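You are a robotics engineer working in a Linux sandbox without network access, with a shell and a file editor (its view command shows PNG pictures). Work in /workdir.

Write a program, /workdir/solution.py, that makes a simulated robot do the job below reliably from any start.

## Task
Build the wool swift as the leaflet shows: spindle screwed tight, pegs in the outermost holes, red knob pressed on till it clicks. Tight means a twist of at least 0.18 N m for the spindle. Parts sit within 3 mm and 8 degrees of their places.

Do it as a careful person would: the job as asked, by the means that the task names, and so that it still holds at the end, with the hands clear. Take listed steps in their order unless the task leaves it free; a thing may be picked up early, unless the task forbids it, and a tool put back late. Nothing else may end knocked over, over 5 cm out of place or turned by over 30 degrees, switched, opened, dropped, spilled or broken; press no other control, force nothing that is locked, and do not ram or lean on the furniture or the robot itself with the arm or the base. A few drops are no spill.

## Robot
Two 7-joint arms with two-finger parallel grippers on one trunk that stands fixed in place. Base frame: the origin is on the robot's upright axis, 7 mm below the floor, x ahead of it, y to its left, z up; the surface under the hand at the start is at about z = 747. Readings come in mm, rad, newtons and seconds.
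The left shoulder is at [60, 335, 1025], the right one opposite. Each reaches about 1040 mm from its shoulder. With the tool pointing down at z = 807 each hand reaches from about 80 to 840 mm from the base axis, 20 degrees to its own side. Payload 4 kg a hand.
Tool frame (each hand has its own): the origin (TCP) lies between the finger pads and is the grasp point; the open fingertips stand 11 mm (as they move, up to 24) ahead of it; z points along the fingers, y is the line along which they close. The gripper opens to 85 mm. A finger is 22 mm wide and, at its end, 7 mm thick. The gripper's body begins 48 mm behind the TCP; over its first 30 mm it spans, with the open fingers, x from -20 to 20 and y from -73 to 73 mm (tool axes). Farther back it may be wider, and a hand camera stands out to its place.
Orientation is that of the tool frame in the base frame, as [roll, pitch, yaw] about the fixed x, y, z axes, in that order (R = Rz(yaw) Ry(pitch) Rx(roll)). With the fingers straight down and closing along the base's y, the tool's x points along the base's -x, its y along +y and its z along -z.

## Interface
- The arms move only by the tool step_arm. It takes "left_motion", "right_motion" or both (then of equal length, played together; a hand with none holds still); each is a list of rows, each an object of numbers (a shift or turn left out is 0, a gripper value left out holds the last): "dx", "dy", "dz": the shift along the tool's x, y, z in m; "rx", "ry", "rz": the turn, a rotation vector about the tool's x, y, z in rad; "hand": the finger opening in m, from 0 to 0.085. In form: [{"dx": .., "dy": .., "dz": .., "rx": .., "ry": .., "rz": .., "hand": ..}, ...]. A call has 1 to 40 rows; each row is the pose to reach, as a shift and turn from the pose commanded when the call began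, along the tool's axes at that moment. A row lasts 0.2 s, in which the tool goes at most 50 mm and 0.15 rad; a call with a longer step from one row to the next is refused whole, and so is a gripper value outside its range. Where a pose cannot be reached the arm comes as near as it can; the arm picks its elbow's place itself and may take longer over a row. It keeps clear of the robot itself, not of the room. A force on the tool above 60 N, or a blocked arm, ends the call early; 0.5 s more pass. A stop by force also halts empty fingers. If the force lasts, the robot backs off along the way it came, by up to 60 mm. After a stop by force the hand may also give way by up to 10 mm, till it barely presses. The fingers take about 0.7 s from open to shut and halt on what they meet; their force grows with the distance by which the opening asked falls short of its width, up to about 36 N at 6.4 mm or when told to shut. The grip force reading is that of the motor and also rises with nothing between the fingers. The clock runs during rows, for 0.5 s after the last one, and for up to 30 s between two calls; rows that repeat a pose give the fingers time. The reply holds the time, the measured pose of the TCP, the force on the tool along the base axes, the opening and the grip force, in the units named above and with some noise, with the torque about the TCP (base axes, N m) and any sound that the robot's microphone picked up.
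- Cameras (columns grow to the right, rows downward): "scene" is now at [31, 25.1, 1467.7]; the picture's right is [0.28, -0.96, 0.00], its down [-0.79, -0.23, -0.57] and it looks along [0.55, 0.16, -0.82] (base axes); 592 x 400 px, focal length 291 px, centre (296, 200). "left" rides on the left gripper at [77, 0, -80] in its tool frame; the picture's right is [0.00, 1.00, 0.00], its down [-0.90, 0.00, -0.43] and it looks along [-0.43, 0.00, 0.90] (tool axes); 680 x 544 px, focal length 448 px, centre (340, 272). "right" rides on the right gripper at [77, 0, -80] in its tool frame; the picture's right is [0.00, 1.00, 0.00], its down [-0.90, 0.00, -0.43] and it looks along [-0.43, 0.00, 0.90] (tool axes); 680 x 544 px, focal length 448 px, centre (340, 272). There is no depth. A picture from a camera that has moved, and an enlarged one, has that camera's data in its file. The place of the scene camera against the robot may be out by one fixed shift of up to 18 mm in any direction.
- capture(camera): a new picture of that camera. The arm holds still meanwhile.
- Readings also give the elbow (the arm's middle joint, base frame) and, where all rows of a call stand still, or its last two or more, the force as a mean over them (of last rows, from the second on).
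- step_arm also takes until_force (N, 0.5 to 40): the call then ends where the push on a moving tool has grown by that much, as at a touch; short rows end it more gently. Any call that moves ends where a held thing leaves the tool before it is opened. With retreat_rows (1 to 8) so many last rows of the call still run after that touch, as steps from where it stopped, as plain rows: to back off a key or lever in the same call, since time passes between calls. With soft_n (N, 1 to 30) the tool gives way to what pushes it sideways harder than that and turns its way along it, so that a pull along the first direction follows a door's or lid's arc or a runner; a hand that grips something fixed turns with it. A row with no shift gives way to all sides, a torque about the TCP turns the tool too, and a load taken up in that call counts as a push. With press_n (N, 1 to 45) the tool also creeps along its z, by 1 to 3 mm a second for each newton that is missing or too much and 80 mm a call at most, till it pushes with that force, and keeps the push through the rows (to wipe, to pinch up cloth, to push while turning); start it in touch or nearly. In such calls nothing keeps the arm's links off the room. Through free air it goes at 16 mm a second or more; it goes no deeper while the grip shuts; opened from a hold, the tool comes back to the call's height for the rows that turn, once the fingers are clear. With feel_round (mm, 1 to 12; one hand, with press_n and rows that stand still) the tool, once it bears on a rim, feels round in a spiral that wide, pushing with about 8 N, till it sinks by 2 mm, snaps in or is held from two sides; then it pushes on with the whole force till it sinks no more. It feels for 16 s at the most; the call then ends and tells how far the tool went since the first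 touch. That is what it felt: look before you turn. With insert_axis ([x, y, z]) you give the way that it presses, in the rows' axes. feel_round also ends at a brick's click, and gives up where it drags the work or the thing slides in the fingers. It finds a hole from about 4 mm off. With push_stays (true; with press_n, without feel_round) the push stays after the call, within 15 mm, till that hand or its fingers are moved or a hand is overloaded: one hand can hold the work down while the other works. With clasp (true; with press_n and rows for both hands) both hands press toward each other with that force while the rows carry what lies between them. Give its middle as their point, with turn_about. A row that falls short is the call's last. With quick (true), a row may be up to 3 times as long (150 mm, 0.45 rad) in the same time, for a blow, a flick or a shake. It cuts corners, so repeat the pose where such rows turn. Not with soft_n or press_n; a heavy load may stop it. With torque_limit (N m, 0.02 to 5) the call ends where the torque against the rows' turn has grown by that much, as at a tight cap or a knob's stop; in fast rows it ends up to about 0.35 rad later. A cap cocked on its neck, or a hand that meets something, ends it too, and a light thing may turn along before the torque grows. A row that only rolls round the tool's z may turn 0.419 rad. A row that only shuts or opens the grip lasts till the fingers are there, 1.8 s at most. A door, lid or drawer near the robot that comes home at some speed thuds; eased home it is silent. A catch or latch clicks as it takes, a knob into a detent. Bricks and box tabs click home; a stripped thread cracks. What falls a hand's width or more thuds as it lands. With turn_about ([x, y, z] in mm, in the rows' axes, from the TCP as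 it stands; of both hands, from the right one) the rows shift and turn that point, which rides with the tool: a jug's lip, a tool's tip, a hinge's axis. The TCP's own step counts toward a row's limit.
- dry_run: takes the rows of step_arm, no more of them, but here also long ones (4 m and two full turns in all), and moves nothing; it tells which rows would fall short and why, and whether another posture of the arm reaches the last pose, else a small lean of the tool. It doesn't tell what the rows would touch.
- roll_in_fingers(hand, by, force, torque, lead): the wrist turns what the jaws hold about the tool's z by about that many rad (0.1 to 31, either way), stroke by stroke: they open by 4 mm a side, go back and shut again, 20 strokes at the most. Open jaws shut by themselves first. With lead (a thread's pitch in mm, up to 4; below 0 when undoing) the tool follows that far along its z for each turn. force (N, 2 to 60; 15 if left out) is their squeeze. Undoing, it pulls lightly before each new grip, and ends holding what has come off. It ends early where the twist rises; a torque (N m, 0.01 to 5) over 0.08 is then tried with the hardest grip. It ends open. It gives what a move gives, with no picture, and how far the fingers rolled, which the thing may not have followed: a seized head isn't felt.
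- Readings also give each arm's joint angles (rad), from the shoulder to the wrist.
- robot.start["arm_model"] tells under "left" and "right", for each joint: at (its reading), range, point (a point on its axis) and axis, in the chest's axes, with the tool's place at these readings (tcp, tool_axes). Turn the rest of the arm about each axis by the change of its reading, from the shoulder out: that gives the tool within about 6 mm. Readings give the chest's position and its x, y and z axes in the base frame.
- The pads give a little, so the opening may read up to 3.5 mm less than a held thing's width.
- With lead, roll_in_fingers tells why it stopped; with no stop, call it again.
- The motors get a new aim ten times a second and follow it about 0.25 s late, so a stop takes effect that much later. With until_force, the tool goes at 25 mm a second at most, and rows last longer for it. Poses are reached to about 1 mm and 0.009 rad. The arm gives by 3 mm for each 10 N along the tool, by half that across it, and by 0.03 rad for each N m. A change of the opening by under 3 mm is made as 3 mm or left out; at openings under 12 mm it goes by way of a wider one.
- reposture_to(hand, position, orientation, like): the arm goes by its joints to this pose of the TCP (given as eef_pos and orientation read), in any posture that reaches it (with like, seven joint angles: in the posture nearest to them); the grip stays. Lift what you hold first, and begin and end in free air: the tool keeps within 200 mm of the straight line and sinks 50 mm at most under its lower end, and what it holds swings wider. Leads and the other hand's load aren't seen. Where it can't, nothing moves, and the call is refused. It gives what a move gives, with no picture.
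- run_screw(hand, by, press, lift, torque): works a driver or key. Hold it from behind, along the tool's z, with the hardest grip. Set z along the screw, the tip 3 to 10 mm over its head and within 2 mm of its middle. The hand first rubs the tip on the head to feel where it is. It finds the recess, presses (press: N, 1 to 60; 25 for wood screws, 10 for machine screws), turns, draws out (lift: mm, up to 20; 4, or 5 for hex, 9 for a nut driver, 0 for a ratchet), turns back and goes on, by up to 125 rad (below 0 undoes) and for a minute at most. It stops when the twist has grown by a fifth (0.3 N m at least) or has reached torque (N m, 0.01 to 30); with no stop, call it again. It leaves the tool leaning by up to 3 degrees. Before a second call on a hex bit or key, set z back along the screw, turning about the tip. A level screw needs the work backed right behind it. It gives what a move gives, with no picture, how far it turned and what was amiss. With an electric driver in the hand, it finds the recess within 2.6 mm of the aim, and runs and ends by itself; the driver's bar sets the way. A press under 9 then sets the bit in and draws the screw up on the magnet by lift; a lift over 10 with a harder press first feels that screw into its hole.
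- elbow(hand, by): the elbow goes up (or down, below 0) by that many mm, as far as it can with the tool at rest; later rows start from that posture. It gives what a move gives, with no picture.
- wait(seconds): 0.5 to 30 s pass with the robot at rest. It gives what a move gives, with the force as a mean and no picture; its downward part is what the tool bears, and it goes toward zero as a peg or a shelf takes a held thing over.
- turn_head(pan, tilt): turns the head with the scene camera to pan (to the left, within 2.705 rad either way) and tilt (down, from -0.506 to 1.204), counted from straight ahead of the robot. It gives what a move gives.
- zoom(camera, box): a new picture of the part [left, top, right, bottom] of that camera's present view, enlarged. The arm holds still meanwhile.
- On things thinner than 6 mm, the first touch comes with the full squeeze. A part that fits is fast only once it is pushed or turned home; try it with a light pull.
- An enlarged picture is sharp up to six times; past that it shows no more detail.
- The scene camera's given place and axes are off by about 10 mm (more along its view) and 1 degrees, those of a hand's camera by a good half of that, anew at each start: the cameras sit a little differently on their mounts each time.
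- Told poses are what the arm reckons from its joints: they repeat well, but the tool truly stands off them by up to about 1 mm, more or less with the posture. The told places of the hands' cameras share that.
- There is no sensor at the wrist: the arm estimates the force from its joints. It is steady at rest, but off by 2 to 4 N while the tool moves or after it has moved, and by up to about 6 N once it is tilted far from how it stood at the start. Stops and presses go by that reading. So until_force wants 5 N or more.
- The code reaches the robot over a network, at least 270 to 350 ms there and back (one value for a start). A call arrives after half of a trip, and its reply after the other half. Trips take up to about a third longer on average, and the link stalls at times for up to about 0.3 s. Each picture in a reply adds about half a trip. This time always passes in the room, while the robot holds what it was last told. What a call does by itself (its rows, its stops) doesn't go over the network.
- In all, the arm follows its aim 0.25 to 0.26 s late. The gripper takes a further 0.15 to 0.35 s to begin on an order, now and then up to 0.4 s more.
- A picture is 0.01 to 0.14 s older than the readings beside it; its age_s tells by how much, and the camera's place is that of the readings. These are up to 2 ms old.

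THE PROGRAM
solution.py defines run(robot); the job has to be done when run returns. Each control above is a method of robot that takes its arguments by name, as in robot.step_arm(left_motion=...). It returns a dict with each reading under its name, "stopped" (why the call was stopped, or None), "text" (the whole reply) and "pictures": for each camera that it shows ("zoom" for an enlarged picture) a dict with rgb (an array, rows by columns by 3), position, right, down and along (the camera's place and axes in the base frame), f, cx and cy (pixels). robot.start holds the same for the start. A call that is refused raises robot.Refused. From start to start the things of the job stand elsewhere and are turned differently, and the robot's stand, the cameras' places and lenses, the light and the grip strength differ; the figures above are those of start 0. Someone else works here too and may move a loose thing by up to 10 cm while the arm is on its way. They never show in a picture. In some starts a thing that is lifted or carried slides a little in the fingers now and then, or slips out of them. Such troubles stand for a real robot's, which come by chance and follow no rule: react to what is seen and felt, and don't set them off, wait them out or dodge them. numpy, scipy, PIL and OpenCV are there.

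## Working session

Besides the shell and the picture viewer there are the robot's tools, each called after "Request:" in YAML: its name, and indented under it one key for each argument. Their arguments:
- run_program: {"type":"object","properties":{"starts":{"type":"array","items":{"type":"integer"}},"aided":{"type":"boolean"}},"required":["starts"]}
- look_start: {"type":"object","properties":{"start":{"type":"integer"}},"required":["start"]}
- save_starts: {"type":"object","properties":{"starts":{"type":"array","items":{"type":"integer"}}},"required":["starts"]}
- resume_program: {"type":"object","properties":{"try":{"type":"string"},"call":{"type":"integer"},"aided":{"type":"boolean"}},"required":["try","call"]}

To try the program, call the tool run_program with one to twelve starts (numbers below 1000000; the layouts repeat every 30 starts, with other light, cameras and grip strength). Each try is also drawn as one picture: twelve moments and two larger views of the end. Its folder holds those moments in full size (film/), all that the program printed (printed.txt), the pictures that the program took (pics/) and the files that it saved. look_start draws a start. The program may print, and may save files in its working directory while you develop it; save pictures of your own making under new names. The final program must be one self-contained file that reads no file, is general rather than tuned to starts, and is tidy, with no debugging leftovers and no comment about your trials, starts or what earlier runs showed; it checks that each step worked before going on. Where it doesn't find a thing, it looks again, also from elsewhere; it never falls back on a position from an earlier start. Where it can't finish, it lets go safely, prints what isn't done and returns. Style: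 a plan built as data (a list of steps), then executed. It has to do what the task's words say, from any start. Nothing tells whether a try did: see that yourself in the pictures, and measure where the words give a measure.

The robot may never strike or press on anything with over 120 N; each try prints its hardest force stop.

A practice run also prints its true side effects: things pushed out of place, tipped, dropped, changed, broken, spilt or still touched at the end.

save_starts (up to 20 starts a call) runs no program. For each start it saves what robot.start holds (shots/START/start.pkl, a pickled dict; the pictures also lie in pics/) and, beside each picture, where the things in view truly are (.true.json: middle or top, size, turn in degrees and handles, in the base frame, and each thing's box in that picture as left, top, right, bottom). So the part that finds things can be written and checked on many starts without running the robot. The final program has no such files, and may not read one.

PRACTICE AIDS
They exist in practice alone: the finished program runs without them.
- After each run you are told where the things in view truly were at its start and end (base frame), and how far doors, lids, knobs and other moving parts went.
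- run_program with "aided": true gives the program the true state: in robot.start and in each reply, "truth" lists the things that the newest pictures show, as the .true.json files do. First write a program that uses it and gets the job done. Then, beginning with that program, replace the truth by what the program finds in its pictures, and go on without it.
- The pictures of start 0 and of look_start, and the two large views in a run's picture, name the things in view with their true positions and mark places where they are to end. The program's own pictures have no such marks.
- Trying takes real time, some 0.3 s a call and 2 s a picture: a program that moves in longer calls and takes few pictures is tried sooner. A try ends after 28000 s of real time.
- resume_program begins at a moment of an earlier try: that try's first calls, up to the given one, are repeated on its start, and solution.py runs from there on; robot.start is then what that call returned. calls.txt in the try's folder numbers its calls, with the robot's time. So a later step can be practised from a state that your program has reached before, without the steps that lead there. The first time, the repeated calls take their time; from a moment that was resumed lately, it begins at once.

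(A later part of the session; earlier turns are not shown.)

```bash
cd /workdir && cat src/d_hand.py src/e_bench.py
```

```text
# ---------------------------------------------------------------- a hand

UPPER_LINK, FORE_LINK, WRIST_LINK = 421.0, 314.0, 309.5
PALM_AND_CAMERA = np.array([[(-40, -42, -150), (40, 42, -68)], [(40, -16, -125), (100, 16, -74)],
                            [(-48, -48, -155), (78, 48, -116)], [(-50, -55, -360), (50, 55, -150)]], float)


def fingertip(gap):
    """How far the fingertips stand ahead of the tool's origin at this opening."""
    return np.sqrt(57 ** 2 - (gap / 2 - 5.9) ** 2) - 32.7


def finger_boxes(gap):
    y, tip = gap / 2, fingertip(gap)
    one = np.array([[(-11, y, tip - 38), (11, y + 8, tip)],
                    [(-8, y, tip - 38), (8, y + 16, tip - 3)],
                    [(-20, y, tip - 58), (20, y + 31, tip - 36)],
                    [(-20, y, -90), (20, max(y + 31, 62), tip - 56)]])
    return np.vstack([one, np.sort(one * (1, -1, 1), axis=1)])


def row(move):
    return dict(zip(("dx", "dy", "dz", "rx", "ry", "rz"), map(float, np.r_[move.p / 1000, turn_vector(move.R)])))


class Hand:
    """One arm with its gripper and camera."""

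    def __init__(self, robot, side):
        self.robot, self.side, self.sign = robot, side, 1 if side == "left" else -1
        self.shoulder = np.array([60.0, 335 * self.sign, 1025])
        self.load = None            # the part it carries
        self.is_shut = False
        self.partner = None         # the other hand
        self.mounts, self.table_tints = [], []
        self.call("wait", seconds=0.5)
        self.view = self.picture()
        self.mount = self.told_mount = self.pose.inv @ self.view.eye

    holds_work = property(lambda self: self.is_shut and not self.load)
    twist = property(lambda self: -self.sign * self.joints[6])
    is_wound_up = property(lambda self: self.joints[1::2].min() < -3 or abs(self.joints[:6:2]).max() > 140)

    def call(self, control, **arguments):
        try:
            reply = getattr(self.robot, control)(**arguments)
        except self.robot.Refused as refusal:
            raise Trouble(f"{control} was refused: {refusal}")
        angles, position, self.gap, joints, self.elbow = (
            reply[f"{self.side}_{name}"] for name in ("orientation", "eef_pos", "finger_gap", "joint angles", "elbow"))
        self.pose = Pose(Rotation.from_euler("xyz", angles).as_matrix(), position)
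        self.joints = np.degrees(joints)
        return reply

    def picture(self):
        return View(self.robot.capture(camera=self.side)["pictures"][self.side])

    def look(self):
        """A new view. The first few with open fingers also tell how the camera really sits on the hand."""
        self.view = self.picture()
        self.pose = self.view.eye @ self.told_mount.inv
        if len(self.table_tints) < 5:
            self.table_tints.append(self.view.greenest_tint())
        self.view.eye, self.view.table_tint = self.pose @ self.mount, np.median(self.table_tints, 0)
        if len(self.mounts) < 7 and self.gap > 84.5:
            match = tool_in_picture(self.view, self.pose)
            if match.support > 0.75:
                error = self.told_mount.inv @ match.pose.inv @ self.view.eye
                self.mounts.append(np.r_[error.p, turn_vector(error.R)])
                self.mount = self.told_mount.nudged(np.median(self.mounts, 0))
        return self.view_from(self.pose)

    def view_from(self, pose):
        """The last picture, with the camera and the fingers where they are at this pose of the tool."""
        view = copy.copy(self.view)
        view.eye, view.covers = pose @ self.mount, [Cover(pose, grown(finger_boxes(self.gap), 1))]
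        return view

    def wrist_and_elbow(self, pose):
        """Where they are at this pose of the tool, with the elbow up."""
        wrist = pose.p - WRIST_LINK * pose.z
        stretch, along = norm(wrist - self.shoulder), unit(wrist - self.shoulder)
        share = np.clip((stretch ** 2 + UPPER_LINK ** 2 - FORE_LINK ** 2) / (2 * stretch), -UPPER_LINK, UPPER_LINK)
        upward = unit(UP - along[2] * along)
        return wrist, self.shoulder + share * along + np.sqrt(UPPER_LINK ** 2 - share ** 2) * upward

    def posture(self, pose):
        """The arm's stretch from shoulder to wrist, and the wrist's bend and twist."""
        wrist, elbow = self.wrist_and_elbow(pose)
        return norm(wrist - self.shoulder), angle_between(wrist - elbow, pose.z), bearing((wrist - elbow) @ pose.R)

    def bones(self, pose):
        """Points along the middle of the arm, from the palm to the shoulder."""
        chain = np.array([pose @ (25, 0, -100), *self.wrist_and_elbow(pose), self.shoulder])
        return np.linspace(chain[:-1], chain[1:], 7).reshape(-1, 3)

    def crowding(self, pose, partner_pose=None):
        """How near the arm comes to the other one, where that holds the work; 1 is too near."""
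        if not (partner_pose or self.partner.holds_work):
            return 0.0
        return 155 / norm(self.bones(pose)[:, None] - self.partner.bones(partner_pose or self.partner.pose)).min()

    def reaches(self, pose):
        stretch, bend, _ = self.posture(pose)
        return 258 < stretch < 720 and bend < 110 and self.crowding(pose) < 1.05

    def strain(self, *poses):
        """How awkward the worst of these poses is: about 0 to 3, or infinite when out of reach."""
        stretch, bend, twist = np.transpose([self.posture(pose) for pose in poses])
        shares = np.abs([(stretch - 490) / 220, bend / 105, twist / 145, list(map(self.crowding, poses))]).max(1)
        return np.sum(shares ** 4) if shares.max() < 1 else np.inf

    def clearance(self, pose, gap, points):
        """How near the hand comes to any of the points, up to 40 mm."""
        local = pose.inv @ points
        near = local[((local > (-90, -115, -400)) & (local < (140, 115, 65))).all(1)]
        return box_distance(near, np.vstack([finger_boxes(gap), PALM_AND_CAMERA])).min(initial=40)

    def way(self, a, b, step=40.0):
        """Poses from a to b, turning the way round that the wrist can go."""
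        def end_twist(path):
            return abs(np.unwrap([self.twist / 4] + [self.posture(pose)[2] for pose in [a, *path]], period=360)[-1])

        return min((blend(a, b, step, laps) for laps in (0, 1, -1)), key=end_twist)

    def follow(self, path, **options):
        """Plays the poses, one a row, up to a touch if until_force asks for one; gives the last reply."""
        start, batch = self.pose, 40 if options else 22
        for k in range(0, len(path), batch):
            poses = path[k:k + batch]
            reply = self.call("step_arm", **{f"{self.side}_motion": [row(start.inv @ p) for p in poses]}, **options)
            start = poses[-1]
            if "out of reach" in reply["text"]:
                raise Trouble(f"the {self.side} hand fell short")
            if reply["stopped"] and "as much as was asked" not in reply["stopped"] and "press_n" not in options:
                raise Trouble(f"the {self.side} hand was stopped: {reply['stopped']}")
            if reply["stopped"]:
                break
        return reply

    def move(self, goal, step=40.0):
        self.follow(self.way(self.pose, goal, step) + [goal])

    def raise_elbow(self):
        if norm(self.elbow - self.wrist_and_elbow(self.pose)[1]) > 35:
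            self.call("elbow", hand=self.side, by=200)

    def settle(self, goal, within=0.3):
        """Moves to the goal and corrects what is left over."""
        for _ in range(4):
            miss = goal.p - self.pose.p
            if norm(miss[:2]) < within and abs(miss[2]) < 1.5 and norm(turn_vector(goal.R.T @ self.pose.R)) < 0.012:
                return
            self.move(goal, 15)

    def lower(self, height, force, step):
        """Goes straight down to that height or to a touch; gives how far short it ends."""
        for _ in range(4):
            before = self.pose.p[2]
            reply = self.follow(self.way(self.pose, self.pose.raised(height - before), step), until_force=force)
            if not reply["stopped"] or self.pose.p[2] > before - 2 or self.pose.p[2] < height + 1:
                break
        return self.pose.p[2] - height

    def press(self, force, seconds, **options):
        """Pushes straight down with that force."""
        down = list(map(float, -self.pose.R[2]))
        return self.follow([self.pose] * round(5 * seconds), press_n=force, insert_axis=down, **options)

    def grip(self, gap):
        if self.is_shut or abs(gap - self.gap) > 3:
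            self.call("step_arm", **{f"{self.side}_motion": [{"hand": gap / 1000}]})
        self.is_shut = gap == 0


# ---------------------------------------------------------------- looking and moving among the parts

ROUGH_TABLE_HEIGHT = 747.0
USUAL_POSTURE = [-0.4, 0.35, 0.0, 1.55, 0.0, 1.25, 2.0]


def first(option):
    return option[0]


def cheapest(options, what):
    """The option of least cost among (cost, ...) tuples, without the cost."""
    cost, *option = min(options, key=first, default=(np.inf,))
    if cost == np.inf:
        raise NoWay(f"there is no way to {what}")
    return option


class Bench:
    """What is known of the table and the parts, and how the hands get about without touching them."""

    def __init__(self, robot):
        self.robot = robot
        self.hands = self.left, self.right = Hand(robot, "left"), Hand(robot, "right")
        self.left.partner, self.right.partner = self.right, self.left
        self.parts = {name: Part(name, shape) for name, shape in KIT.items()}
        self.table = None
        self.head_error = Pose()

    def idle_hands(self, *parts):
        """The hands that hold nothing, or only one of these parts."""
        return [hand for hand in self.hands if not hand.is_shut or hand.load in parts]

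    def others(self, *parts):
        return [other for other in self.parts.values() if other.place and other not in parts]

    def obstacles(self, *parts, above=-np.inf):
        """Points on everything that stands on the table, but for these parts."""
        points = np.vstack([self.table.clutter, *(other.skin for other in self.others(*parts))])
        return points[points[:, 2] > above]

    def covers(self, part=None, margin=1.0):
        """What may hide the part's outline: things before it, and things of much the same colour behind it."""
        def depth(other):
            return np.inf if part and unlikeness(other.shape.tint[0], part.shape.tint) < 1.5 else 1

        return [Cover(other.pose, grown(other.shape.boxes, margin), depth(other)) for other in self.others(part)]

    def is_free(self, hand, pose, points):
        """Whether the hand and its load can be at this pose with room to spare."""
        room = hand.clearance(pose, hand.gap, points)
        if hand.load:
            corners = hand.load.shape.corners
            box = np.array([(corners.min(0), corners.max(0))])
            room = box_distance((pose @ hand.load.place).inv @ points, box).min(initial=room)
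        return room > 12 and hand.reaches(pose)

    def travel(self, hand, goal):
        """Goes to the goal; the other hand makes room first, unless it holds the work."""
        if not hand.partner.holds_work:
            self.park(hand.partner)
        if hand.is_wound_up:
            self.park(hand)
        self.fly(hand, goal)

    def routes(self, hand, goal):
        """Lists of poses to pass between going up and coming down: the lowest first, then those by a detour."""
        start = hand.pose
        for height in np.arange(min(start.p[2], goal.p[2]), self.table.height + 420, 20):
            yield [pose.raised(max(0, height - pose.p[2])) for pose in (start, goal)]
        stops = [pointing_down((x, y * hand.sign, self.table.height + up), heading)
                 for up in (200, 280) for x, y in ((480, 250), (420, 60), (480, 450)) for heading in range(0, 360, 45)]
        for stop, (first_lift, last_lift) in itertools.product(stops, itertools.product((0, 60, 130), repeat=2)):
            if hand.strain(stop) < 1.5:
                yield [start.raised(first_lift), stop, goal.raised(last_lift)]

    def fly(self, hand, goal):
        """Goes up as far as needed, across, and down to the goal."""
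        points = self.obstacles(hand.load)
        for route in self.routes(hand, goal):
            legs = list(itertools.pairwise(route))
            poses = itertools.chain(route, (pose for leg in legs for pose in hand.way(*leg, 15)))
            if all(self.is_free(hand, pose, points) for pose in poses):
                path = [pose for leg in [(hand.pose, route[0]), *legs] for pose in hand.way(*leg)]
                hand.follow(path + blend(route[-1], goal, 30) + [goal])
                hand.raise_elbow()
                return hand.settle(goal, 2)
        raise NoWay(f"there is no free way for the {hand.side} hand")

    def park(self, hand):
        """Goes aside, out of the head's view, and there takes up the arm's usual posture."""
        rest = pointing_down((460, 510 * hand.sign, ROUGH_TABLE_HEIGHT + 270), -90 * hand.sign)
        if norm(hand.pose.p - rest.p) > 20:
            self.fly(hand, rest) if self.table else hand.move(rest)
        if hand.is_wound_up:
            hand.call("reposture_to", hand=hand.side, position=rest.p.tolist(), like=USUAL_POSTURE,
                      orientation=Rotation.from_matrix(rest.R).as_euler("xyz").tolist())

    def view_of(self, point, distance, leans=(15, 30, 45), hands=None, dislike=lambda eye: 0):
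        """A picture of the point from a hand's camera."""
        points, hands = self.obstacles(), hands or [hand for hand in self.hands if not hand.holds_work]

        def options():
            for hand, heading, lean in itertools.product(hands, ANY_HEADING, leans):
                pose = pointing_down((0, 0, 0), heading, lean)
                pose = pose.shifted(point - pose @ hand.mount @ (0, -0.17 * distance, distance))
                cost = (hand.strain(pose) + abs(lean - leans[0]) / 30 + dislike(pose @ hand.mount) + 5 * bool(hand.load)
                        + (norm(pose.p - hand.pose.p) + abs(wrap(heading - hand.pose.heading))) / 400)
                if cost < np.inf and self.is_free(hand, pose, points):
                    yield cost, hand, pose

        hand, pose = cheapest(options(), "look there")
        self.travel(hand, pose)
        if not hand.load:
            hand.grip(85)
        return hand.look()

    def overviews(self):
        """Enlarged pictures of the whole table from the head."""
        for hand in self.hands:
            self.park(hand)
        self.left.call("turn_head", pan=0.05, tilt=0.9)
        whole = View(self.robot.capture(camera="scene")["pictures"]["scene"])
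        size = np.round(whole.size / 2)
        views = []
        for x, y in ((590, 0), (590, 380), (590, -380), (370, 270), (370, -270)):
            corner = np.clip(np.round(whole.project((x, y, ROUGH_TABLE_HEIGHT)) - size / 2), 0, whole.size - size)
            box = [int(k) for k in (*corner, *(corner + size))]
            views.append(View(self.robot.zoom(camera="scene", box=box)["pictures"]["zoom"]))
        for view in views:
            view.eye, view.table_tint = self.head_error @ view.eye, views[0].greenest_tint()
        return views

    def sightings(self, part, views):
        """Spots where the head's pictures seem to show a loose part, the likeliest first."""
        matches = [match for view in views
                   for match in search(part.shape, view, self.table, self.table.bounds, self.covers(part, 4))]
        spots = []
        for match in sorted(matches, key=lambda match: -match.support):
            spot = match.pose @ part.shape.middle
            if match.support > 0.4 and all(norm(spot - other) > 40 for other in spots):
                spots.append(spot)
        return spots[:4]

    def check(self, part, view, slack=None, frame=None, needed=STILL_THERE, moves=None, margin=0.15):
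        """Whether the view shows the part where it should be, or better by the margin after one of the moves;
        if so, its place is brought up to date."""
        shape, covers = part.shape, self.covers(part)
        guess = part.pose if part.carrier else self.table.settled(shape, part.pose)
        if slack is None and not shape.is_round:
            slack = (4, 4, 0.5, 0, 0, 4)
        elif slack is None and guess.tilt > 30:
            slack = (3, 3, 0.5, 4, 0, 8)
        elif slack is None and shape is PEG:
            # It may lean in its hole, and its lower half mirrors the block too well to be seen.
            slack, frame = (1, 1, 0.5, 5, 5, 0), Pose(p=(0, 0, 8))
            covers.append(Cover(guess, np.array([[(-60, -60, 49), (60, 60, 50)]])))
        slack = np.array(slack or (3, 3, 0.5, 0, 0, 0))
        match = fit(shape, guess, [view], 0.4 * slack, covers, frame)
        if match.support + margin < 1:
            moves = moves or [Pose(p=shift) for shift in nearby(slack)]
            moved = best_match(fit(shape, guess @ move, [view], slack, covers, frame) for move in moves)
            if moved.support > max(0.65, match.support + margin):
                match = moved
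        if match.support >= needed:
            part.put(match.pose, part.carrier)
        return match.support >= needed

    def examine(self, part, point):
        """Whether close looks from two sides find the part at or near the point."""
        shape, covers = part.shape, self.covers(part, 2.5)
        distance = 280 if shape.is_round else 350
        view = self.view_of(point, distance)
        if part.place and self.check(part, view, needed=0.85):
            return True
        sightings = [m.pose for m in search(shape, view, self.table, (point - 320, point + 320), covers)[:4]]
        if sightings and norm((sightings[0] @ shape.middle - point)[:2]) > 60:
            point = sightings[0] @ shape.middle
        elif not (sightings or part.place):
            return False
        views = [view, self.view_of(point, distance, dislike=lambda eye: abs(norm(eye.p - view.eye.p) - 150) / 30)]
        match = triangulate(shape, sightings, views, covers)
        if part.place:
            # It may have dropped straight down, into a hole or onto a pin.
            fallen = [part.pose.raised(-drop) for drop in np.arange(0, part.pose.p[2] - self.table.height, 10)]
            match = best_match([match, *(fit(shape, p, views[1:], (1.5, 1.5, 5, 3, 3, 3), covers) for p in fallen)])
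        if match.support >= FOUND:
            part.put(match.pose)
        return match.support >= FOUND

    def find(self, part, views=None):
        """Looks for a part where it was, then from the head, then all over the table from close by."""
        def spots():
            if part.place:
                yield np.r_[part.middle[:2], self.table.height + 20]
            yield from self.sightings(part, views or self.overviews())
            grid = np.array([(x, y, self.table.height) for y in range(-500, 700, 220) for x in (350, 550, 750)])
            yield from grid[self.table.bears(grid)]

        for spot in spots():
            with suppress(NoWay):
                if self.examine(part, spot):
                    return spot
        raise Trouble(f"the {part.name} is nowhere to be seen")

    def survey(self):
        """Finds the table and the parts, and puts the head's camera right by what the hands see."""
        views = self.overviews()
        self.table = Table(views, ROUGH_TABLE_HEIGHT)
        for hand in self.hands:
            for x in (480, 540):
                self.view_of(np.array([x, 100 * hand.sign, self.table.height]), 350, (30, 15), [hand])
        large = [part for part in self.parts.values() if not part.shape.is_round]
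        spots = np.array([self.find(part, views) for part in large])
        middles = np.array([part.middle for part in large])
        self.head_error = Pose(p=np.median(middles - spots, 0)) @ self.head_error
        self.table.height = np.median([part.pose.p[2] for part in large])
        for name, place in PLACES_ON_BLOCK.items():
            self.parts[name].place, self.parts[name].carrier = Pose(p=place), self.parts["block"]
        self.check_block(either_way=True)
        views = self.overviews()
        self.find(self.parts["spindle"], views)
        self.table = Table(views, self.table.height, self.covers(margin=22))

    def check_block(self, either_way=False):
        """Looks at what stands on the block, which also tells which way round that lies."""
        block = self.parts["block"]
        riders = [part for part in self.parts.values() if part.carrier is block]
        view = self.view_of(block.middle, 330)
        self.check(block, view)
        if either_way:
            ways = block.pose, block.pose.spun(180)
            block.put(max(ways, key=lambda pose: sum(
                fit(part.shape, pose @ part.place, [view], (3, 3, 1, 1, 1, 0)).support for part in riders)))
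        for part in [part for part in riders if not self.check(part, view)]:
            if not self.check(part, self.view_of(part.middle, 280, dislike=lambda eye: eye.z @ view.eye.z * 5)):
                part.put(part.pose)
                self.find(part)
```

```bash
cd /workdir && cat src/f_handling.py
```

```text
# ---------------------------------------------------------------- picking and placing

def grips(shape, pose):
    """The ways to take hold of a part that lies so: (cost, the tool's pose in the part's frame)."""
    height, width, bite = shape.pinch
    floor, tip = (pose @ shape.corners)[:, 2].min(), fingertip(width)
    if not shape.is_round:
        ways = [((back - 35) / 40 + lean / 30, back, heading, lean)
                for back in (35, 55, 75) for heading in (0, 180) for lean in (0, 20, 35)]
    elif pose.tilt < 30:
        ways = [(abs(lean) / 10, 0, heading, lean) for heading in ANY_HEADING for lean in (0, 25, -20)]
    else:
        ways = [(abs(lean - 45) / 30, 0, heading, side * lean) for heading in range(0, 360, 90)
                for side in (1, -1) for lean in (36, 45, 54, 70, 90, 110, 135)]
    for cost, back, heading, lean in ways:
        grip = pointing_down(height * UP - back * towards(heading), heading, lean) @ Pose(p=(0, 0, bite - tip))
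        tool = pose @ grip
        if tool.z[2] < -0.55 and (abs(tool.y[2]) < 0.2 or lean == 0):
            sunk = floor + 1.5 + 4.3 - (tool @ [(6.7, 0, tip - 4.3), (-6.7, 0, tip - 4.3)])[:, 2].min()
            yield cost + 2 * max(0, -tool.x[2] - 0.3), grip @ Pose(p=(0, 0, max(0, sunk) / tool.z[2]))


class Handler(Bench):
    """Takes parts up and puts them down."""

    def access(self, hand, tool, width, points):
        """What it costs to come straight down to this pose round something so wide, and the opening to use."""
        strain = hand.strain(tool, tool.raised(60))
        if strain == np.inf or (tool @ box_corners(PALM_AND_CAMERA))[:, 2].min() < self.table.height + 6:
            return np.inf, None
        options = []
        for play in (22, 14, 8):
            room = min(hand.clearance(tool.raised(lift), width + play, points) for lift in (0, 25, 60))
            options.append((strain + 8 / play + (12 / room if room > 2.5 else np.inf), width + play))
        return min(options)

    def points_about(self, part, pose):
        """The obstacles that stand higher than the part's underside at this pose."""
        return self.obstacles(part, above=(pose @ part.shape.corners)[:, 2].min() + 4)

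    def best_goal(self, hand, part, grip, goals):
        """The cost and the number of the goal that suits this grip best."""
        strains = [hand.strain(goal @ grip) for goal in goals]
        best = np.inf, 0
        for k in np.argsort(strains):
            if strains[k] + 0.8 >= best[0]:
                break
            points = self.points_about(part, goals[k])
            best = min(best, (self.access(hand, goals[k] @ grip, part.shape.pinch[1], points)[0], k))
        return best

    def transfers(self, part, pose, goals):
        """The ways to take a part from this pose to one of the goals: (cost, hand, grip, opening)."""
        points = self.points_about(part, pose)
        picks = []
        for (cost, grip), hand in itertools.product(grips(part.shape, pose), self.idle_hands(part)):
            effort, gap = self.access(hand, pose @ grip, part.shape.pinch[1], points)
            picks.append((cost + effort, hand, grip, gap))
        best = np.inf
        for cost, hand, grip, gap in sorted(picks, key=first):
            if cost + 1 >= best:
                break
            cost += self.best_goal(hand, part, grip, goals)[0]
            best = min(best, cost)
            yield cost, hand, grip, gap

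    def close_on(self, hand, tool, width):
        """Comes straight down to the pose and shuts the fingers on something so wide."""
        hand.settle(tool.raised(hand.pose.p[2] - tool.p[2]), 0.6)
        if hand.lower(tool.p[2], 8, 4) > 3:
            raise Trouble(f"the {hand.side} fingers met something on their way down")
        hand.settle(tool, 0.5)
        hand.grip(0)
        if not -4 < hand.gap - width < 5:
            raise Trouble(f"the {hand.side} fingers did not close on the part")

    def pick(self, part, goals):
        """Takes a part up so that it can be put at one of the goals; gives the hand."""
        hand, grip, gap = cheapest(self.transfers(part, part.pose, goals), f"take the {part.name}")
        self.travel(hand, (part.pose @ grip).raised(70))
        hand.grip(85 if part.shape is not PEG else gap)
        if not self.check(part, hand.look()):
            raise Trouble(f"the {part.name} is not where it was")
        tool = part.pose @ grip
        effort, gap = self.access(hand, tool, part.shape.pinch[1], self.points_about(part, part.pose))
        if effort == np.inf:
            raise Trouble(f"the {part.name} cannot be taken as planned")
        hand.grip(gap)
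        self.close_on(hand, tool, part.shape.pinch[1])
        hand.load, part.place, part.carrier = part, grip.inv, hand
        hand.move(hand.pose.shifted(30 * (part.pose.z if part.pose.tilt < 30 else UP)), 8)
        return hand

    def check_load(self, hand, view):
        """Whether it is seen how the load sits in the fingers, in which it may have slid or swung."""
        part = hand.load
        if hand.gap < part.shape.pinch[1] - 8:
            raise Trouble(f"the {part.name} has left the fingers")
        grip, along = part.place.inv, UP if part.shape.is_round else towards(0)
        across, length = unit(np.cross(along, grip.y)), part.shape.size @ along
        pinch = Pose(np.column_stack([along, np.cross(across, along), across]), grip @ (0, 0, 12))
        slides = sorted(np.arange(-(length // 21) - 1, length // 21 + 2) * 6, key=abs)
        moves = [Pose(p=side * across) @ pinch.nudged((0, 0, 0, 0, swung, 0)) @ pinch.inv @ Pose(p=slide * along)
                 for side, swung in ((0, 0), (5, 0), (-5, 0), (0, 0.15), (0, -0.15)) for slide in slides]
        return self.check(part, view, (3, 0.3, 2.4, 0.5, 3, 0.5), pinch, moves=moves, margin=0.3)

    def let_go(self, hand, play=14):
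        """Opens the fingers a little and lifts them off."""
        if hand.load:
            hand.load.put(hand.load.pose)
            hand.load = None
        hand.grip(min(85, hand.gap + play))
        hand.move(hand.pose.raised(75), 15)

    def lay_down(self, hand, goals):
        """Puts the load on the table at the handiest of the goals."""
        part = hand.load
        goal = goals[cheapest([self.best_goal(hand, part, part.place.inv, goals)], f"put the {part.name} down")[0]]
        self.travel(hand, (goal @ part.place.inv).raised(35))
        self.check_load(hand, hand.look())
        tool = goal @ part.place.inv
        hand.settle(tool.raised(25), 1)
        if hand.lower(tool.p[2] - 0.5, 8, 2) > 10:
            raise Trouble(f"something lies under the {part.name}")
        self.let_go(hand)
        part.put(goal)
        if not self.check(part, hand.look(), needed=0.8):
            self.find(part)

    def resting_places(self, part, *keep_off):
        """Poses on the table, in easy reach, with the most room about them: a few for each heading."""
        rest = part.shape.resting(90 if 90 in part.shape.rests else 0)
        anything, places = KDTree(np.vstack([self.obstacles(part), *keep_off])[:, :2]), []
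        grid = np.array([(x, y, self.table.height) for x in range(400, 700, 30) for y in range(-360, 481, 30)])
        grid = grid[self.table.bears(grid, 90)]
        for heading in range(0, 360, 45):
            points = grid[:, None] + level((0, 0, 0), heading) @ rest @ part.shape.skin[::5]
            room = anything.query(points[..., :2])[0].min(1) * self.table.bears(points).all(1)
            for _ in range(4):
                spot = grid[np.argmax(room)]
                places += [level(spot, heading) @ rest] * int(room.max() > 20)
                room[norm(grid - spot) < 100] = 0
        return places

    def lay_ready(self, part, goals, *keep_off):
        """Lays a part down in a free place, turned so that it is easily taken to one of the goals."""
        stops = self.resting_places(part, *keep_off)
        costs = [min((way[0] for way in self.transfers(part, stop, goals)), default=np.inf) for stop in stops]
        for extra in (1, 3, np.inf):
            handy = [stop for stop, cost in zip(stops, costs) if cost < min(costs) + extra]
            with suppress(NoWay):
                hand = part.carrier if part.carrier in self.hands else self.pick(part, handy)
                return self.lay_down(hand, handy)
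        raise NoWay(f"there is no way to lay the {part.name} ready")

    def take(self, part, goals):
        """Gets a part into a hand, ready for one of the goals; one that lies awkwardly is first laid down anew."""
        if part.carrier not in self.hands:
            with suppress(NoWay):
                return self.pick(part, goals)
        elif self.best_goal(part.carrier, part, part.place.inv, goals)[0] < np.inf:
            return part.carrier
        self.lay_ready(part, goals)
        return self.pick(part, goals)

    def push_down(self, point, force):
        """Presses on a point with the shut fingertips; gives what was heard."""
        points = self.obstacles(above=point[2] + 4)
        tools = [pointing_down(point + fingertip(0) * UP, heading) for heading in ANY_HEADING]
        hand, tool = cheapest([(hand.strain(tool.raised(40)) + 12 / max(hand.clearance(tool, 0, points), 0.1),
                                hand, tool) for hand in self.idle_hands() for tool in tools], "press there")
        self.travel(hand, tool.raised(25))
        hand.grip(0)
        hand.settle(tool.raised(10), 0.6)
        hand.lower(tool.p[2] - 1, 6, 1.5)
        reply = hand.press(force, 3)
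        hand.move(tool.raised(40), 8)
        hand.grip(85)
        return str(reply.get("heard", ""))
```

```bash
cd /workdir && cat src/g_build.py
```

```text
# ---------------------------------------------------------------- building

CROSS = np.array([r * towards(heading) for heading in (0, 180, 90, 270) for r in (0, 35, 70, 100, 130)])
SWEEP = 280.0           # the radius kept free for the turning arms
THREAD = 4.5            # how far the spindle screws down
PITCH = 1.0
TIGHT = 0.3             # N m


@dataclass
class Joint:
    """How a part sits on its carrier: how high, at which headings, and how far it goes down from the first touch."""
    carriers: list
    height: float
    headings: tuple
    depth: float
    force: float = 7.0
    offsets: tuple = (0.0,)


JOINTS = {
    "foot": Joint(["base"], 0, (90, 270), 18),
    "spindle": Joint(["base"], 9.5, ANY_HEADING, 8.5, force=6),
    "washer": Joint(["base"], 58, ANY_HEADING, 36),
    "lower arm": Joint(["base"], 67, ANY_HEADING, 27),
    "upper arm": Joint(["lower arm"], 0, (90, 270), 19),
    "knob": Joint(["lower arm"], 18.5, ANY_HEADING, 8.5),
    **dict.fromkeys(PEGS, Joint(["lower arm", "upper arm"], 2, ANY_HEADING, 14, 12, (OUTER_HOLE, -OUTER_HOLE))),
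}
MATES = {"base": "foot", "lower arm": "upper arm"}


class Builder(Handler):
    """The steps of the leaflet."""

    def __init__(self, robot):
        super().__init__(robot)
        self.base, self.lower_arm = self.parts["base"], self.parts["lower arm"]

    def foot_holds(self, foot, points):
        """The ways to hold the end of a foot, leaning away from the other hand: (cost, hand, grip, opening)."""
        for hand, outward, lean in itertools.product(self.hands, (0, 180), (-30, -40, -50, 52)):
            grip = pointing_down(112 * towards(outward) + 13 * UP, outward + 180 * (lean > 0), lean)
            grip = grip @ Pose(p=(0, 0, 5 - fingertip(30)))
            crowding = hand.crowding(foot @ grip, pointing_down(foot.p + 100 * UP, foot.heading + outward + 180))
            if hand.sign * towards(foot.heading + outward)[1] > 0.2 and crowding < 0.95:
                effort, gap = self.access(hand, foot @ grip, 30, points)
                yield effort + 2 * crowding ** 4, hand, grip, gap

    def arm_ends(self, stand):
        """Headings between two feet where the left hand may hold an arm, with the right one's strain at its far end."""
        for end in stand.heading + 45 + QUARTERS:
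            hole = stand.p - OUTER_HOLE * towards(end)
            if abs(wrap(end - 90)) < 62:
                yield min(self.right.strain(*(pointing_down(hole + up * UP, 0) for up in (130, 240))), 5), end

    def choose_site(self):
        """Where the base is to lie, so that the swift turns freely in easy reach, and what lies in the way."""
        loose = [self.parts[name] for name in ("foot", "lower arm", "upper arm", "spindle")]
        fixed, points = self.obstacles(self.base, *loose), self.obstacles(self.base, loose[0], loose[-1])
        sites = [level((x, y, self.table.height), heading)
                 for x in range(380, 700, 15) for y in range(-150, 300, 15) for heading in range(0, 180, 15)]
        feet = np.array([site @ CROSS for site in sites])

        def nearness(these, those, wanted=75):
            return (np.maximum(0, wanted - KDTree(those[:, :2]).query(these[..., :2])[0].min(1)) / 25) ** 3

        hindrance = np.array([nearness(feet[:, :10] if part.shape is FOOT else feet, part.skin) for part in loose])
        costs = (norm((feet[:, 0, :2] - (490, 50)) / 150) ** 2 + np.minimum(hindrance, 1.5).sum(0)
                 + nearness(feet, fixed) + 4 * nearness(feet[:, :1], fixed[fixed[:, 2] > feet[0, 0, 2] + 55], SWEEP)
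                 + ~self.table.bears(feet, 40).all(1) + np.where(self.table.bears(feet, 20).all(1), 0, np.inf))
        best, = cheapest([(costs[k] + hold[0] + min(self.arm_ends(sites[k]))[0]
                           + self.right.strain(pointing_down(sites[k].p + 170 * UP, 30)), k)
                          for k in np.argsort(costs)[:200] for heading in (0, 90)
                          for hold in self.foot_holds(sites[k].spun(heading), points)], "stand the swift")
        return sites[best], [part for part, cost in zip(loose, hindrance[:, best]) if cost > 1.5]

    def lay_base(self):
        site, in_the_way = self.choose_site()
        for part in in_the_way:
            self.lay_ready(part, [site.raised(40).spun(heading) for heading in ANY_HEADING], site @ CROSS)
        goals = [site, site.spun(180)]
        self.lay_down(self.take(self.base, goals), goals)
        if norm(self.base.pose.p - site.p) > 12:
            raise Trouble("the base did not stay where it was put")

    def check_bars(self, bars, view):
        """Looks for a bar of the swift, or for two crossed ones; as they have some play, each is seen by itself."""
        for bar in bars:
            slack = (4 if len(bars) == 1 else 0, 4, 1, 0, 2 if "arm" in bar.name else 0, 4)
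            if not self.check(bar, view, slack):
                return False
            if bar.name in MATES.values():
                bar.carrier.place, bar.place = bar.carrier.place @ Pose(p=bar.place.p), Pose(bar.place.R)
        return True

    def bars_at(self, seat):
        """The bar that carries a seat, and the one that crosses it there."""
        mate = self.parts.get(MATES.get(seat.carrier.name))
        return [seat.carrier, mate] if seat.shape is not PEG and mate.carrier is seat.carrier else [seat.carrier]

    def seats(self, name):
        """The places where a part belongs, each as a part that sits there."""
        joint = JOINTS[name]
        return [Part(name, KIT[name], level((offset, 0, joint.height), heading), self.parts[carrier])
                for carrier in joint.carriers for offset in joint.offsets for heading in joint.headings]

    def misfit(self, part):
        """How far a part is off the nearest of its seats, sideways and upwards, and that seat."""
        marks = [(0, 0, 0), (0, 0, 25) if part.shape.is_round else (25, 0, 0)]
        return min(((norm(off[:, :2]).mean(), off[0, 2], seat) for seat in self.seats(part.name)
                    for off in [seat.pose.inv @ part.pose @ marks - marks]), key=first)

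    def is_on(self, part):
        """Whether a part is on its seat, though perhaps not right down; if so, it moves with its carrier from now."""
        aside, proud, seat = self.misfit(part)
        if part.carrier in self.hands or aside > 4 or not -8 < proud < JOINTS[part.name].depth - 3:
            return False
        part.put(part.pose, seat.carrier)
        return True

    def mount(self, name, seats=None):
        """Takes a part to the handiest of its seats and leaves it there."""
        part, seats = self.parts[name], seats or self.seats(name)
        if not self.is_on(part):
            goals = [seat.pose for seat in seats]
            hand = self.take(part, goals)
            seat = seats[cheapest([self.best_goal(hand, part, part.place.inv, goals)], f"fit the {name}")[0]]
            self.insert(hand, seat, JOINTS[name])
            self.let_go(hand)
            part.put(seat.pose, seat.carrier)

    def lookout(self, hand, tool, seat):
        """A pose near the tool's from which the camera sees the load and its seat side by side."""
        part, points, covers = hand.load, self.obstacles(hand.load), self.covers(hand.load)
        bars = np.vstack([bar.skin for bar in self.bars_at(seat)])

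        def cost(pose):
            view, load = hand.view_from(pose), pose @ part.place
            return (norm(pose.p - tool.p) / 300 + min(hand.strain(pose), 5) / 10
                    - 3 * view.share_shown(bars, seat.pose.p, [Cover(load, grown(part.shape.boxes, 3))])
                    - 2 * view.share_shown(load @ part.shape.skin, load.p, covers))

        poses = [tool.shifted(aside * towards(heading) + up * UP)
                 for aside in (25, 55, 90, 130) for heading in range(0, 360, 30) for up in (0, 50)]
        return cheapest([(cost(pose), pose) for pose in poses if self.is_free(hand, pose, points)], "see the seat")[0]

    def insert(self, hand, seat, joint):
        """Lines the load up over its seat by eye, and lowers it there by feel."""
        part = hand.load

        def tool(lift):
            return (seat.pose @ part.place.inv).raised(lift)

        self.travel(hand, self.lookout(hand, tool(joint.depth + 20), seat))
        view = hand.look()
        if not (self.check_load(hand, view) or part.shape.is_round):
            raise Trouble(f"it is not clear how the {part.name} sits in the fingers")
        if not self.check_bars(self.bars_at(seat), view):
            raise Trouble(f"the seat of the {part.name} is not where it was")
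        self.fly(hand, tool(joint.depth + 16))
        hand.settle(tool(joint.depth + 5))
        hand.lower(tool(-4).p[2], joint.force, 1.5)
        if hand.pose.p[2] > tool(joint.depth - 5).p[2]:
            hand.press(joint.force + 2, 1, feel_round=4)
            hand.lower(tool(-4).p[2], joint.force, 1.5)
        if part.shape is PEG:
            hand.press(joint.force + 2, 2)
        if hand.pose.p[2] > tool(min(joint.depth - 4, 8)).p[2]:
            raise Trouble(f"the {part.name} did not go down")

    def measure(self, part):
        """How far a fitted part stands proud of its seat, by a slanting look at it and its carrier."""
        _, proud, seat = self.misfit(part)
        aslant = (seat.carrier if part.shape.is_round else part).pose.heading + 45
        view = self.view_of(part.middle, 240 if part.shape.is_round else 320, (-30, -20, -10, 0),
                            dislike=lambda eye: abs(wrap(eye.heading - aslant, 90)) / 15)
        part.put(part.pose)
        if self.check_bars(self.bars_at(seat), view):
            part.put(level(seat.pose.p + proud * UP, part.pose.heading), seat.carrier)
            slack = (0.6, 0.6, 5, 3, 3, 0) if part.shape.is_round else (0.6, 0.6, 5, 0.5, 3, 4)
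            if self.check(part, view, slack, Pose(), STILL_THERE if part.shape.is_round else 0.7):
                return self.misfit(part)[1]
        part.put(part.pose)
        raise Trouble(f"the {part.name} is not seen in its place")

    def fit_part(self, name, seats=None):
        """Puts a part on, looks whether it is right down, and presses on it till it is."""
        self.mount(name, seats)
        part = self.parts[name]
        for allowed, force in ((1.5, 12), (1.8, 22), (2.2, 35), (3, None)):
            if self.measure(part) < allowed:
                part.place = level(self.misfit(part)[2].place.p, part.place.heading)
                return
            if force:
                spot = 0 if part.shape in (PEG, FOOT) else 19
                self.push_down(part.pose @ (spot, 0, part.shape.size[2]), force)
        part.put(part.pose)
        raise Trouble(f"the {name} stands proud")

    def hold(self, hand, bar, grip, gap):
        """Takes hold of a bar that is to stay on the swift."""
        self.travel(hand, (bar.pose @ grip).raised(90))
        hand.grip(85)
        if not self.check_bars([bar], hand.look()):
            raise Trouble(f"the {bar.name} is not where it was")
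        hand.grip(gap)
        self.close_on(hand, bar.pose @ grip, bar.shape.pinch[1])

    def screw_in_spindle(self):
        """One hand holds a foot while the other turns the spindle till it is tight."""
        spindle = self.parts["spindle"]
        self.mount("spindle")
        points = self.obstacles()
        holder, grip, gap, foot = cheapest([(*hold, foot) for foot in (self.base, self.parts["foot"])
                                            for hold in self.foot_holds(foot.pose, points)], "hold the base")
        self.hold(holder, foot, grip, gap)
        driver, seat = holder.partner, self.seats("spindle")[0]
        grip, = cheapest([(driver.strain(seat.pose @ grip) + cost, grip) for cost, grip in grips(SPINDLE, seat.pose)],
                         "turn the spindle")
        self.travel(driver, (seat.pose @ grip).raised(90))
        driver.grip(85)
        if not self.check_bars(self.bars_at(seat), driver.look()):
            raise Trouble("the base is not where it was")
        driver.grip(60)
        self.close_on(driver, (seat.pose @ grip).raised(-1), SPINDLE.pinch[1])
        rolled = 0
        for _ in range(4):
            reply = driver.call("roll_in_fingers", hand=driver.side, by=18, force=15, torque=TIGHT, lead=PITCH)
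            rolled += abs(reply["fingers rolled"])
            if reply["stopped"]:
                break
        for hand in (driver, holder):
            self.let_go(hand)
        spindle.put(seat.pose.raised(-THREAD), self.base)
        is_down = rolled / (2 * np.pi) * PITCH > THREAD - 1.5 or self.measure(spindle) < 2 - THREAD
        if not (is_down and "rose to the torque" in reply["text"]):
            raise Trouble("the spindle is not tight")
        spindle.put(seat.pose.raised(-THREAD), self.base)

    def fit_lower_arm(self):
        """It goes on pointing so that the upper arm can still be lifted off the table."""
        seats = self.seats("lower arm")
        waiting = KDTree(self.parts["upper arm"].skin[:, :2])
        room = [min(120, waiting.query(seat.skin[:, :2])[0].min()) for seat in seats]
        self.fit_part("lower arm", [seat for seat, gap in zip(seats, room) if gap > max(room) - 10])

    def click_on_knob(self):
        knob = self.parts["knob"]
        self.mount("knob")
        self.measure(knob)
        if not any(self.push_down(knob.pose @ (0, 0, 22), force) for force in (35, 45)):
            raise Trouble("the knob did not click")

    def turn_arms(self, holes, empty):
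        """The left hand takes the arm opposite an empty hole, brings it to its own side, midway between two feet,
        and keeps hold of it. Gives that hole."""
        hand, arms = self.left, self.lower_arm

        def options():
            points = self.obstacles(above=arms.pose.p[2])
            ends = self.arm_ends(self.base.pose)
            for hole, (strain, end), radius, flip in itertools.product(holes, ends, (135, 85), (0, 180)):
                grip = pointing_down((-radius * np.sign(hole.place.p[0]), 0, fingertip(30) - 2), flip)
                angle, arm = wrap(end - bearing(arms.pose.p - hole.pose.p)), hole.carrier.pose
                if hole in empty or abs(angle) > 45:
                    effort, gap = self.access(hand, arm @ grip, 30, points)
                    effort += hand.strain(*(arm.spun(a) @ grip for a in spaced(0, angle))) + 3 * strain + 200 / radius
                    yield effort + abs(angle) / 60 + 100 * (hole not in empty), hole, grip, gap, end

        for _ in range(3):
            hole, grip, gap, end = cheapest(options(), "hold an arm")
            self.hold(hand, hole.carrier, grip, gap)
            hub, angle = level(arms.pose.p), wrap(end - bearing(arms.pose.p - hole.pose.p))
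            turns = [hub.spun(a) @ hub.inv for a in np.linspace(0, angle, int(abs(angle) / 4) + 2)]
            hand.follow([each @ hand.pose for each in turns + turns[-1:]])
            arms.put(turns[-1] @ arms.pose, self.base)
            if hole in empty:
                return hole
            self.let_go(hand)
        raise Trouble("no empty hole could be brought round")

    def fit_peg(self, name):
        """The right hand pushes a peg in while the left holds the other end of that arm."""
        seats = self.seats(name)
        holes = seats[::len(ANY_HEADING)]
        taken = np.array([self.parts[other].pose.p for other in PEGS if other != name])
        hole = self.turn_arms(holes, [hole for hole in holes if norm(taken - hole.pose.p).min() > 20])
        self.fit_part(name, [seat for seat in seats if norm(seat.pose.p - hole.pose.p) < 1])
        self.let_go(self.left)

    def free_hands(self, keep_load=False):
        """Lets go of what is only held or has slipped away, and lays down what is carried unless it is to be kept."""
        for hand in self.hands:
            hand.call("wait", seconds=0.5)
            if hand.load and hand.gap > 3:
                hand.move(hand.pose.raised(45), 10)
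        for hand in self.hands:
            if hand.is_shut and not (hand.load and hand.gap > 3):
                self.let_go(hand)
        for hand in self.hands:
            if hand.load and not keep_load:
                self.lay_down(hand, self.resting_places(hand.load))

    def stand_clear(self):
        self.free_hands()
        for hand in self.hands:
            self.park(hand)

    def take_stock(self, keep_load):
        """After trouble: frees the hands and finds everything anew, first what was lost in mid-air."""
        self.free_hands(keep_load)
        loose = [part for part in self.others() if not part.carrier]
        for part in sorted(loose, key=lambda part: -part.skin[:, 2].min()):
            self.find(part)
        for part in loose:
            if part.name in JOINTS:
                self.is_on(part)
        self.check_block()


PLAN = [
    ("find the parts", Builder.survey),
    ("lay the base where there is room", Builder.lay_base),
    ("cross the foot over the base", Builder.fit_part, "foot"),
    ("screw the spindle in tight", Builder.screw_in_spindle),
    ("put the washer on", Builder.fit_part, "washer"),
    ("put the lower arm on", Builder.fit_lower_arm),
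    ("cross the upper arm over it", Builder.fit_part, "upper arm"),
    ("press the knob on till it clicks", Builder.click_on_knob),
    *[(f"push {name} into an outermost hole", Builder.fit_peg, name) for name in PEGS],
    ("stand clear", Builder.stand_clear),
]
ATTEMPTS = 6


def carry_out(builder, title, step, *arguments):
    for attempt in range(ATTEMPTS):
        try:
            if attempt and step is not Builder.survey:
                builder.take_stock(keep_load=attempt % 2)
            step(builder, *arguments)
            return True
        except Trouble as trouble:
            print(f"{title}: {trouble}")
    return False


def run(robot):
    builder = Builder(robot)
    for number, entry in enumerate(PLAN):
        if not carry_out(builder, *entry):
            print("Not done:", "; ".join(title for title, *_ in PLAN[number:]))
            with suppress(Trouble):
                builder.stand_clear()
            return
    print("The swift is built.")
```

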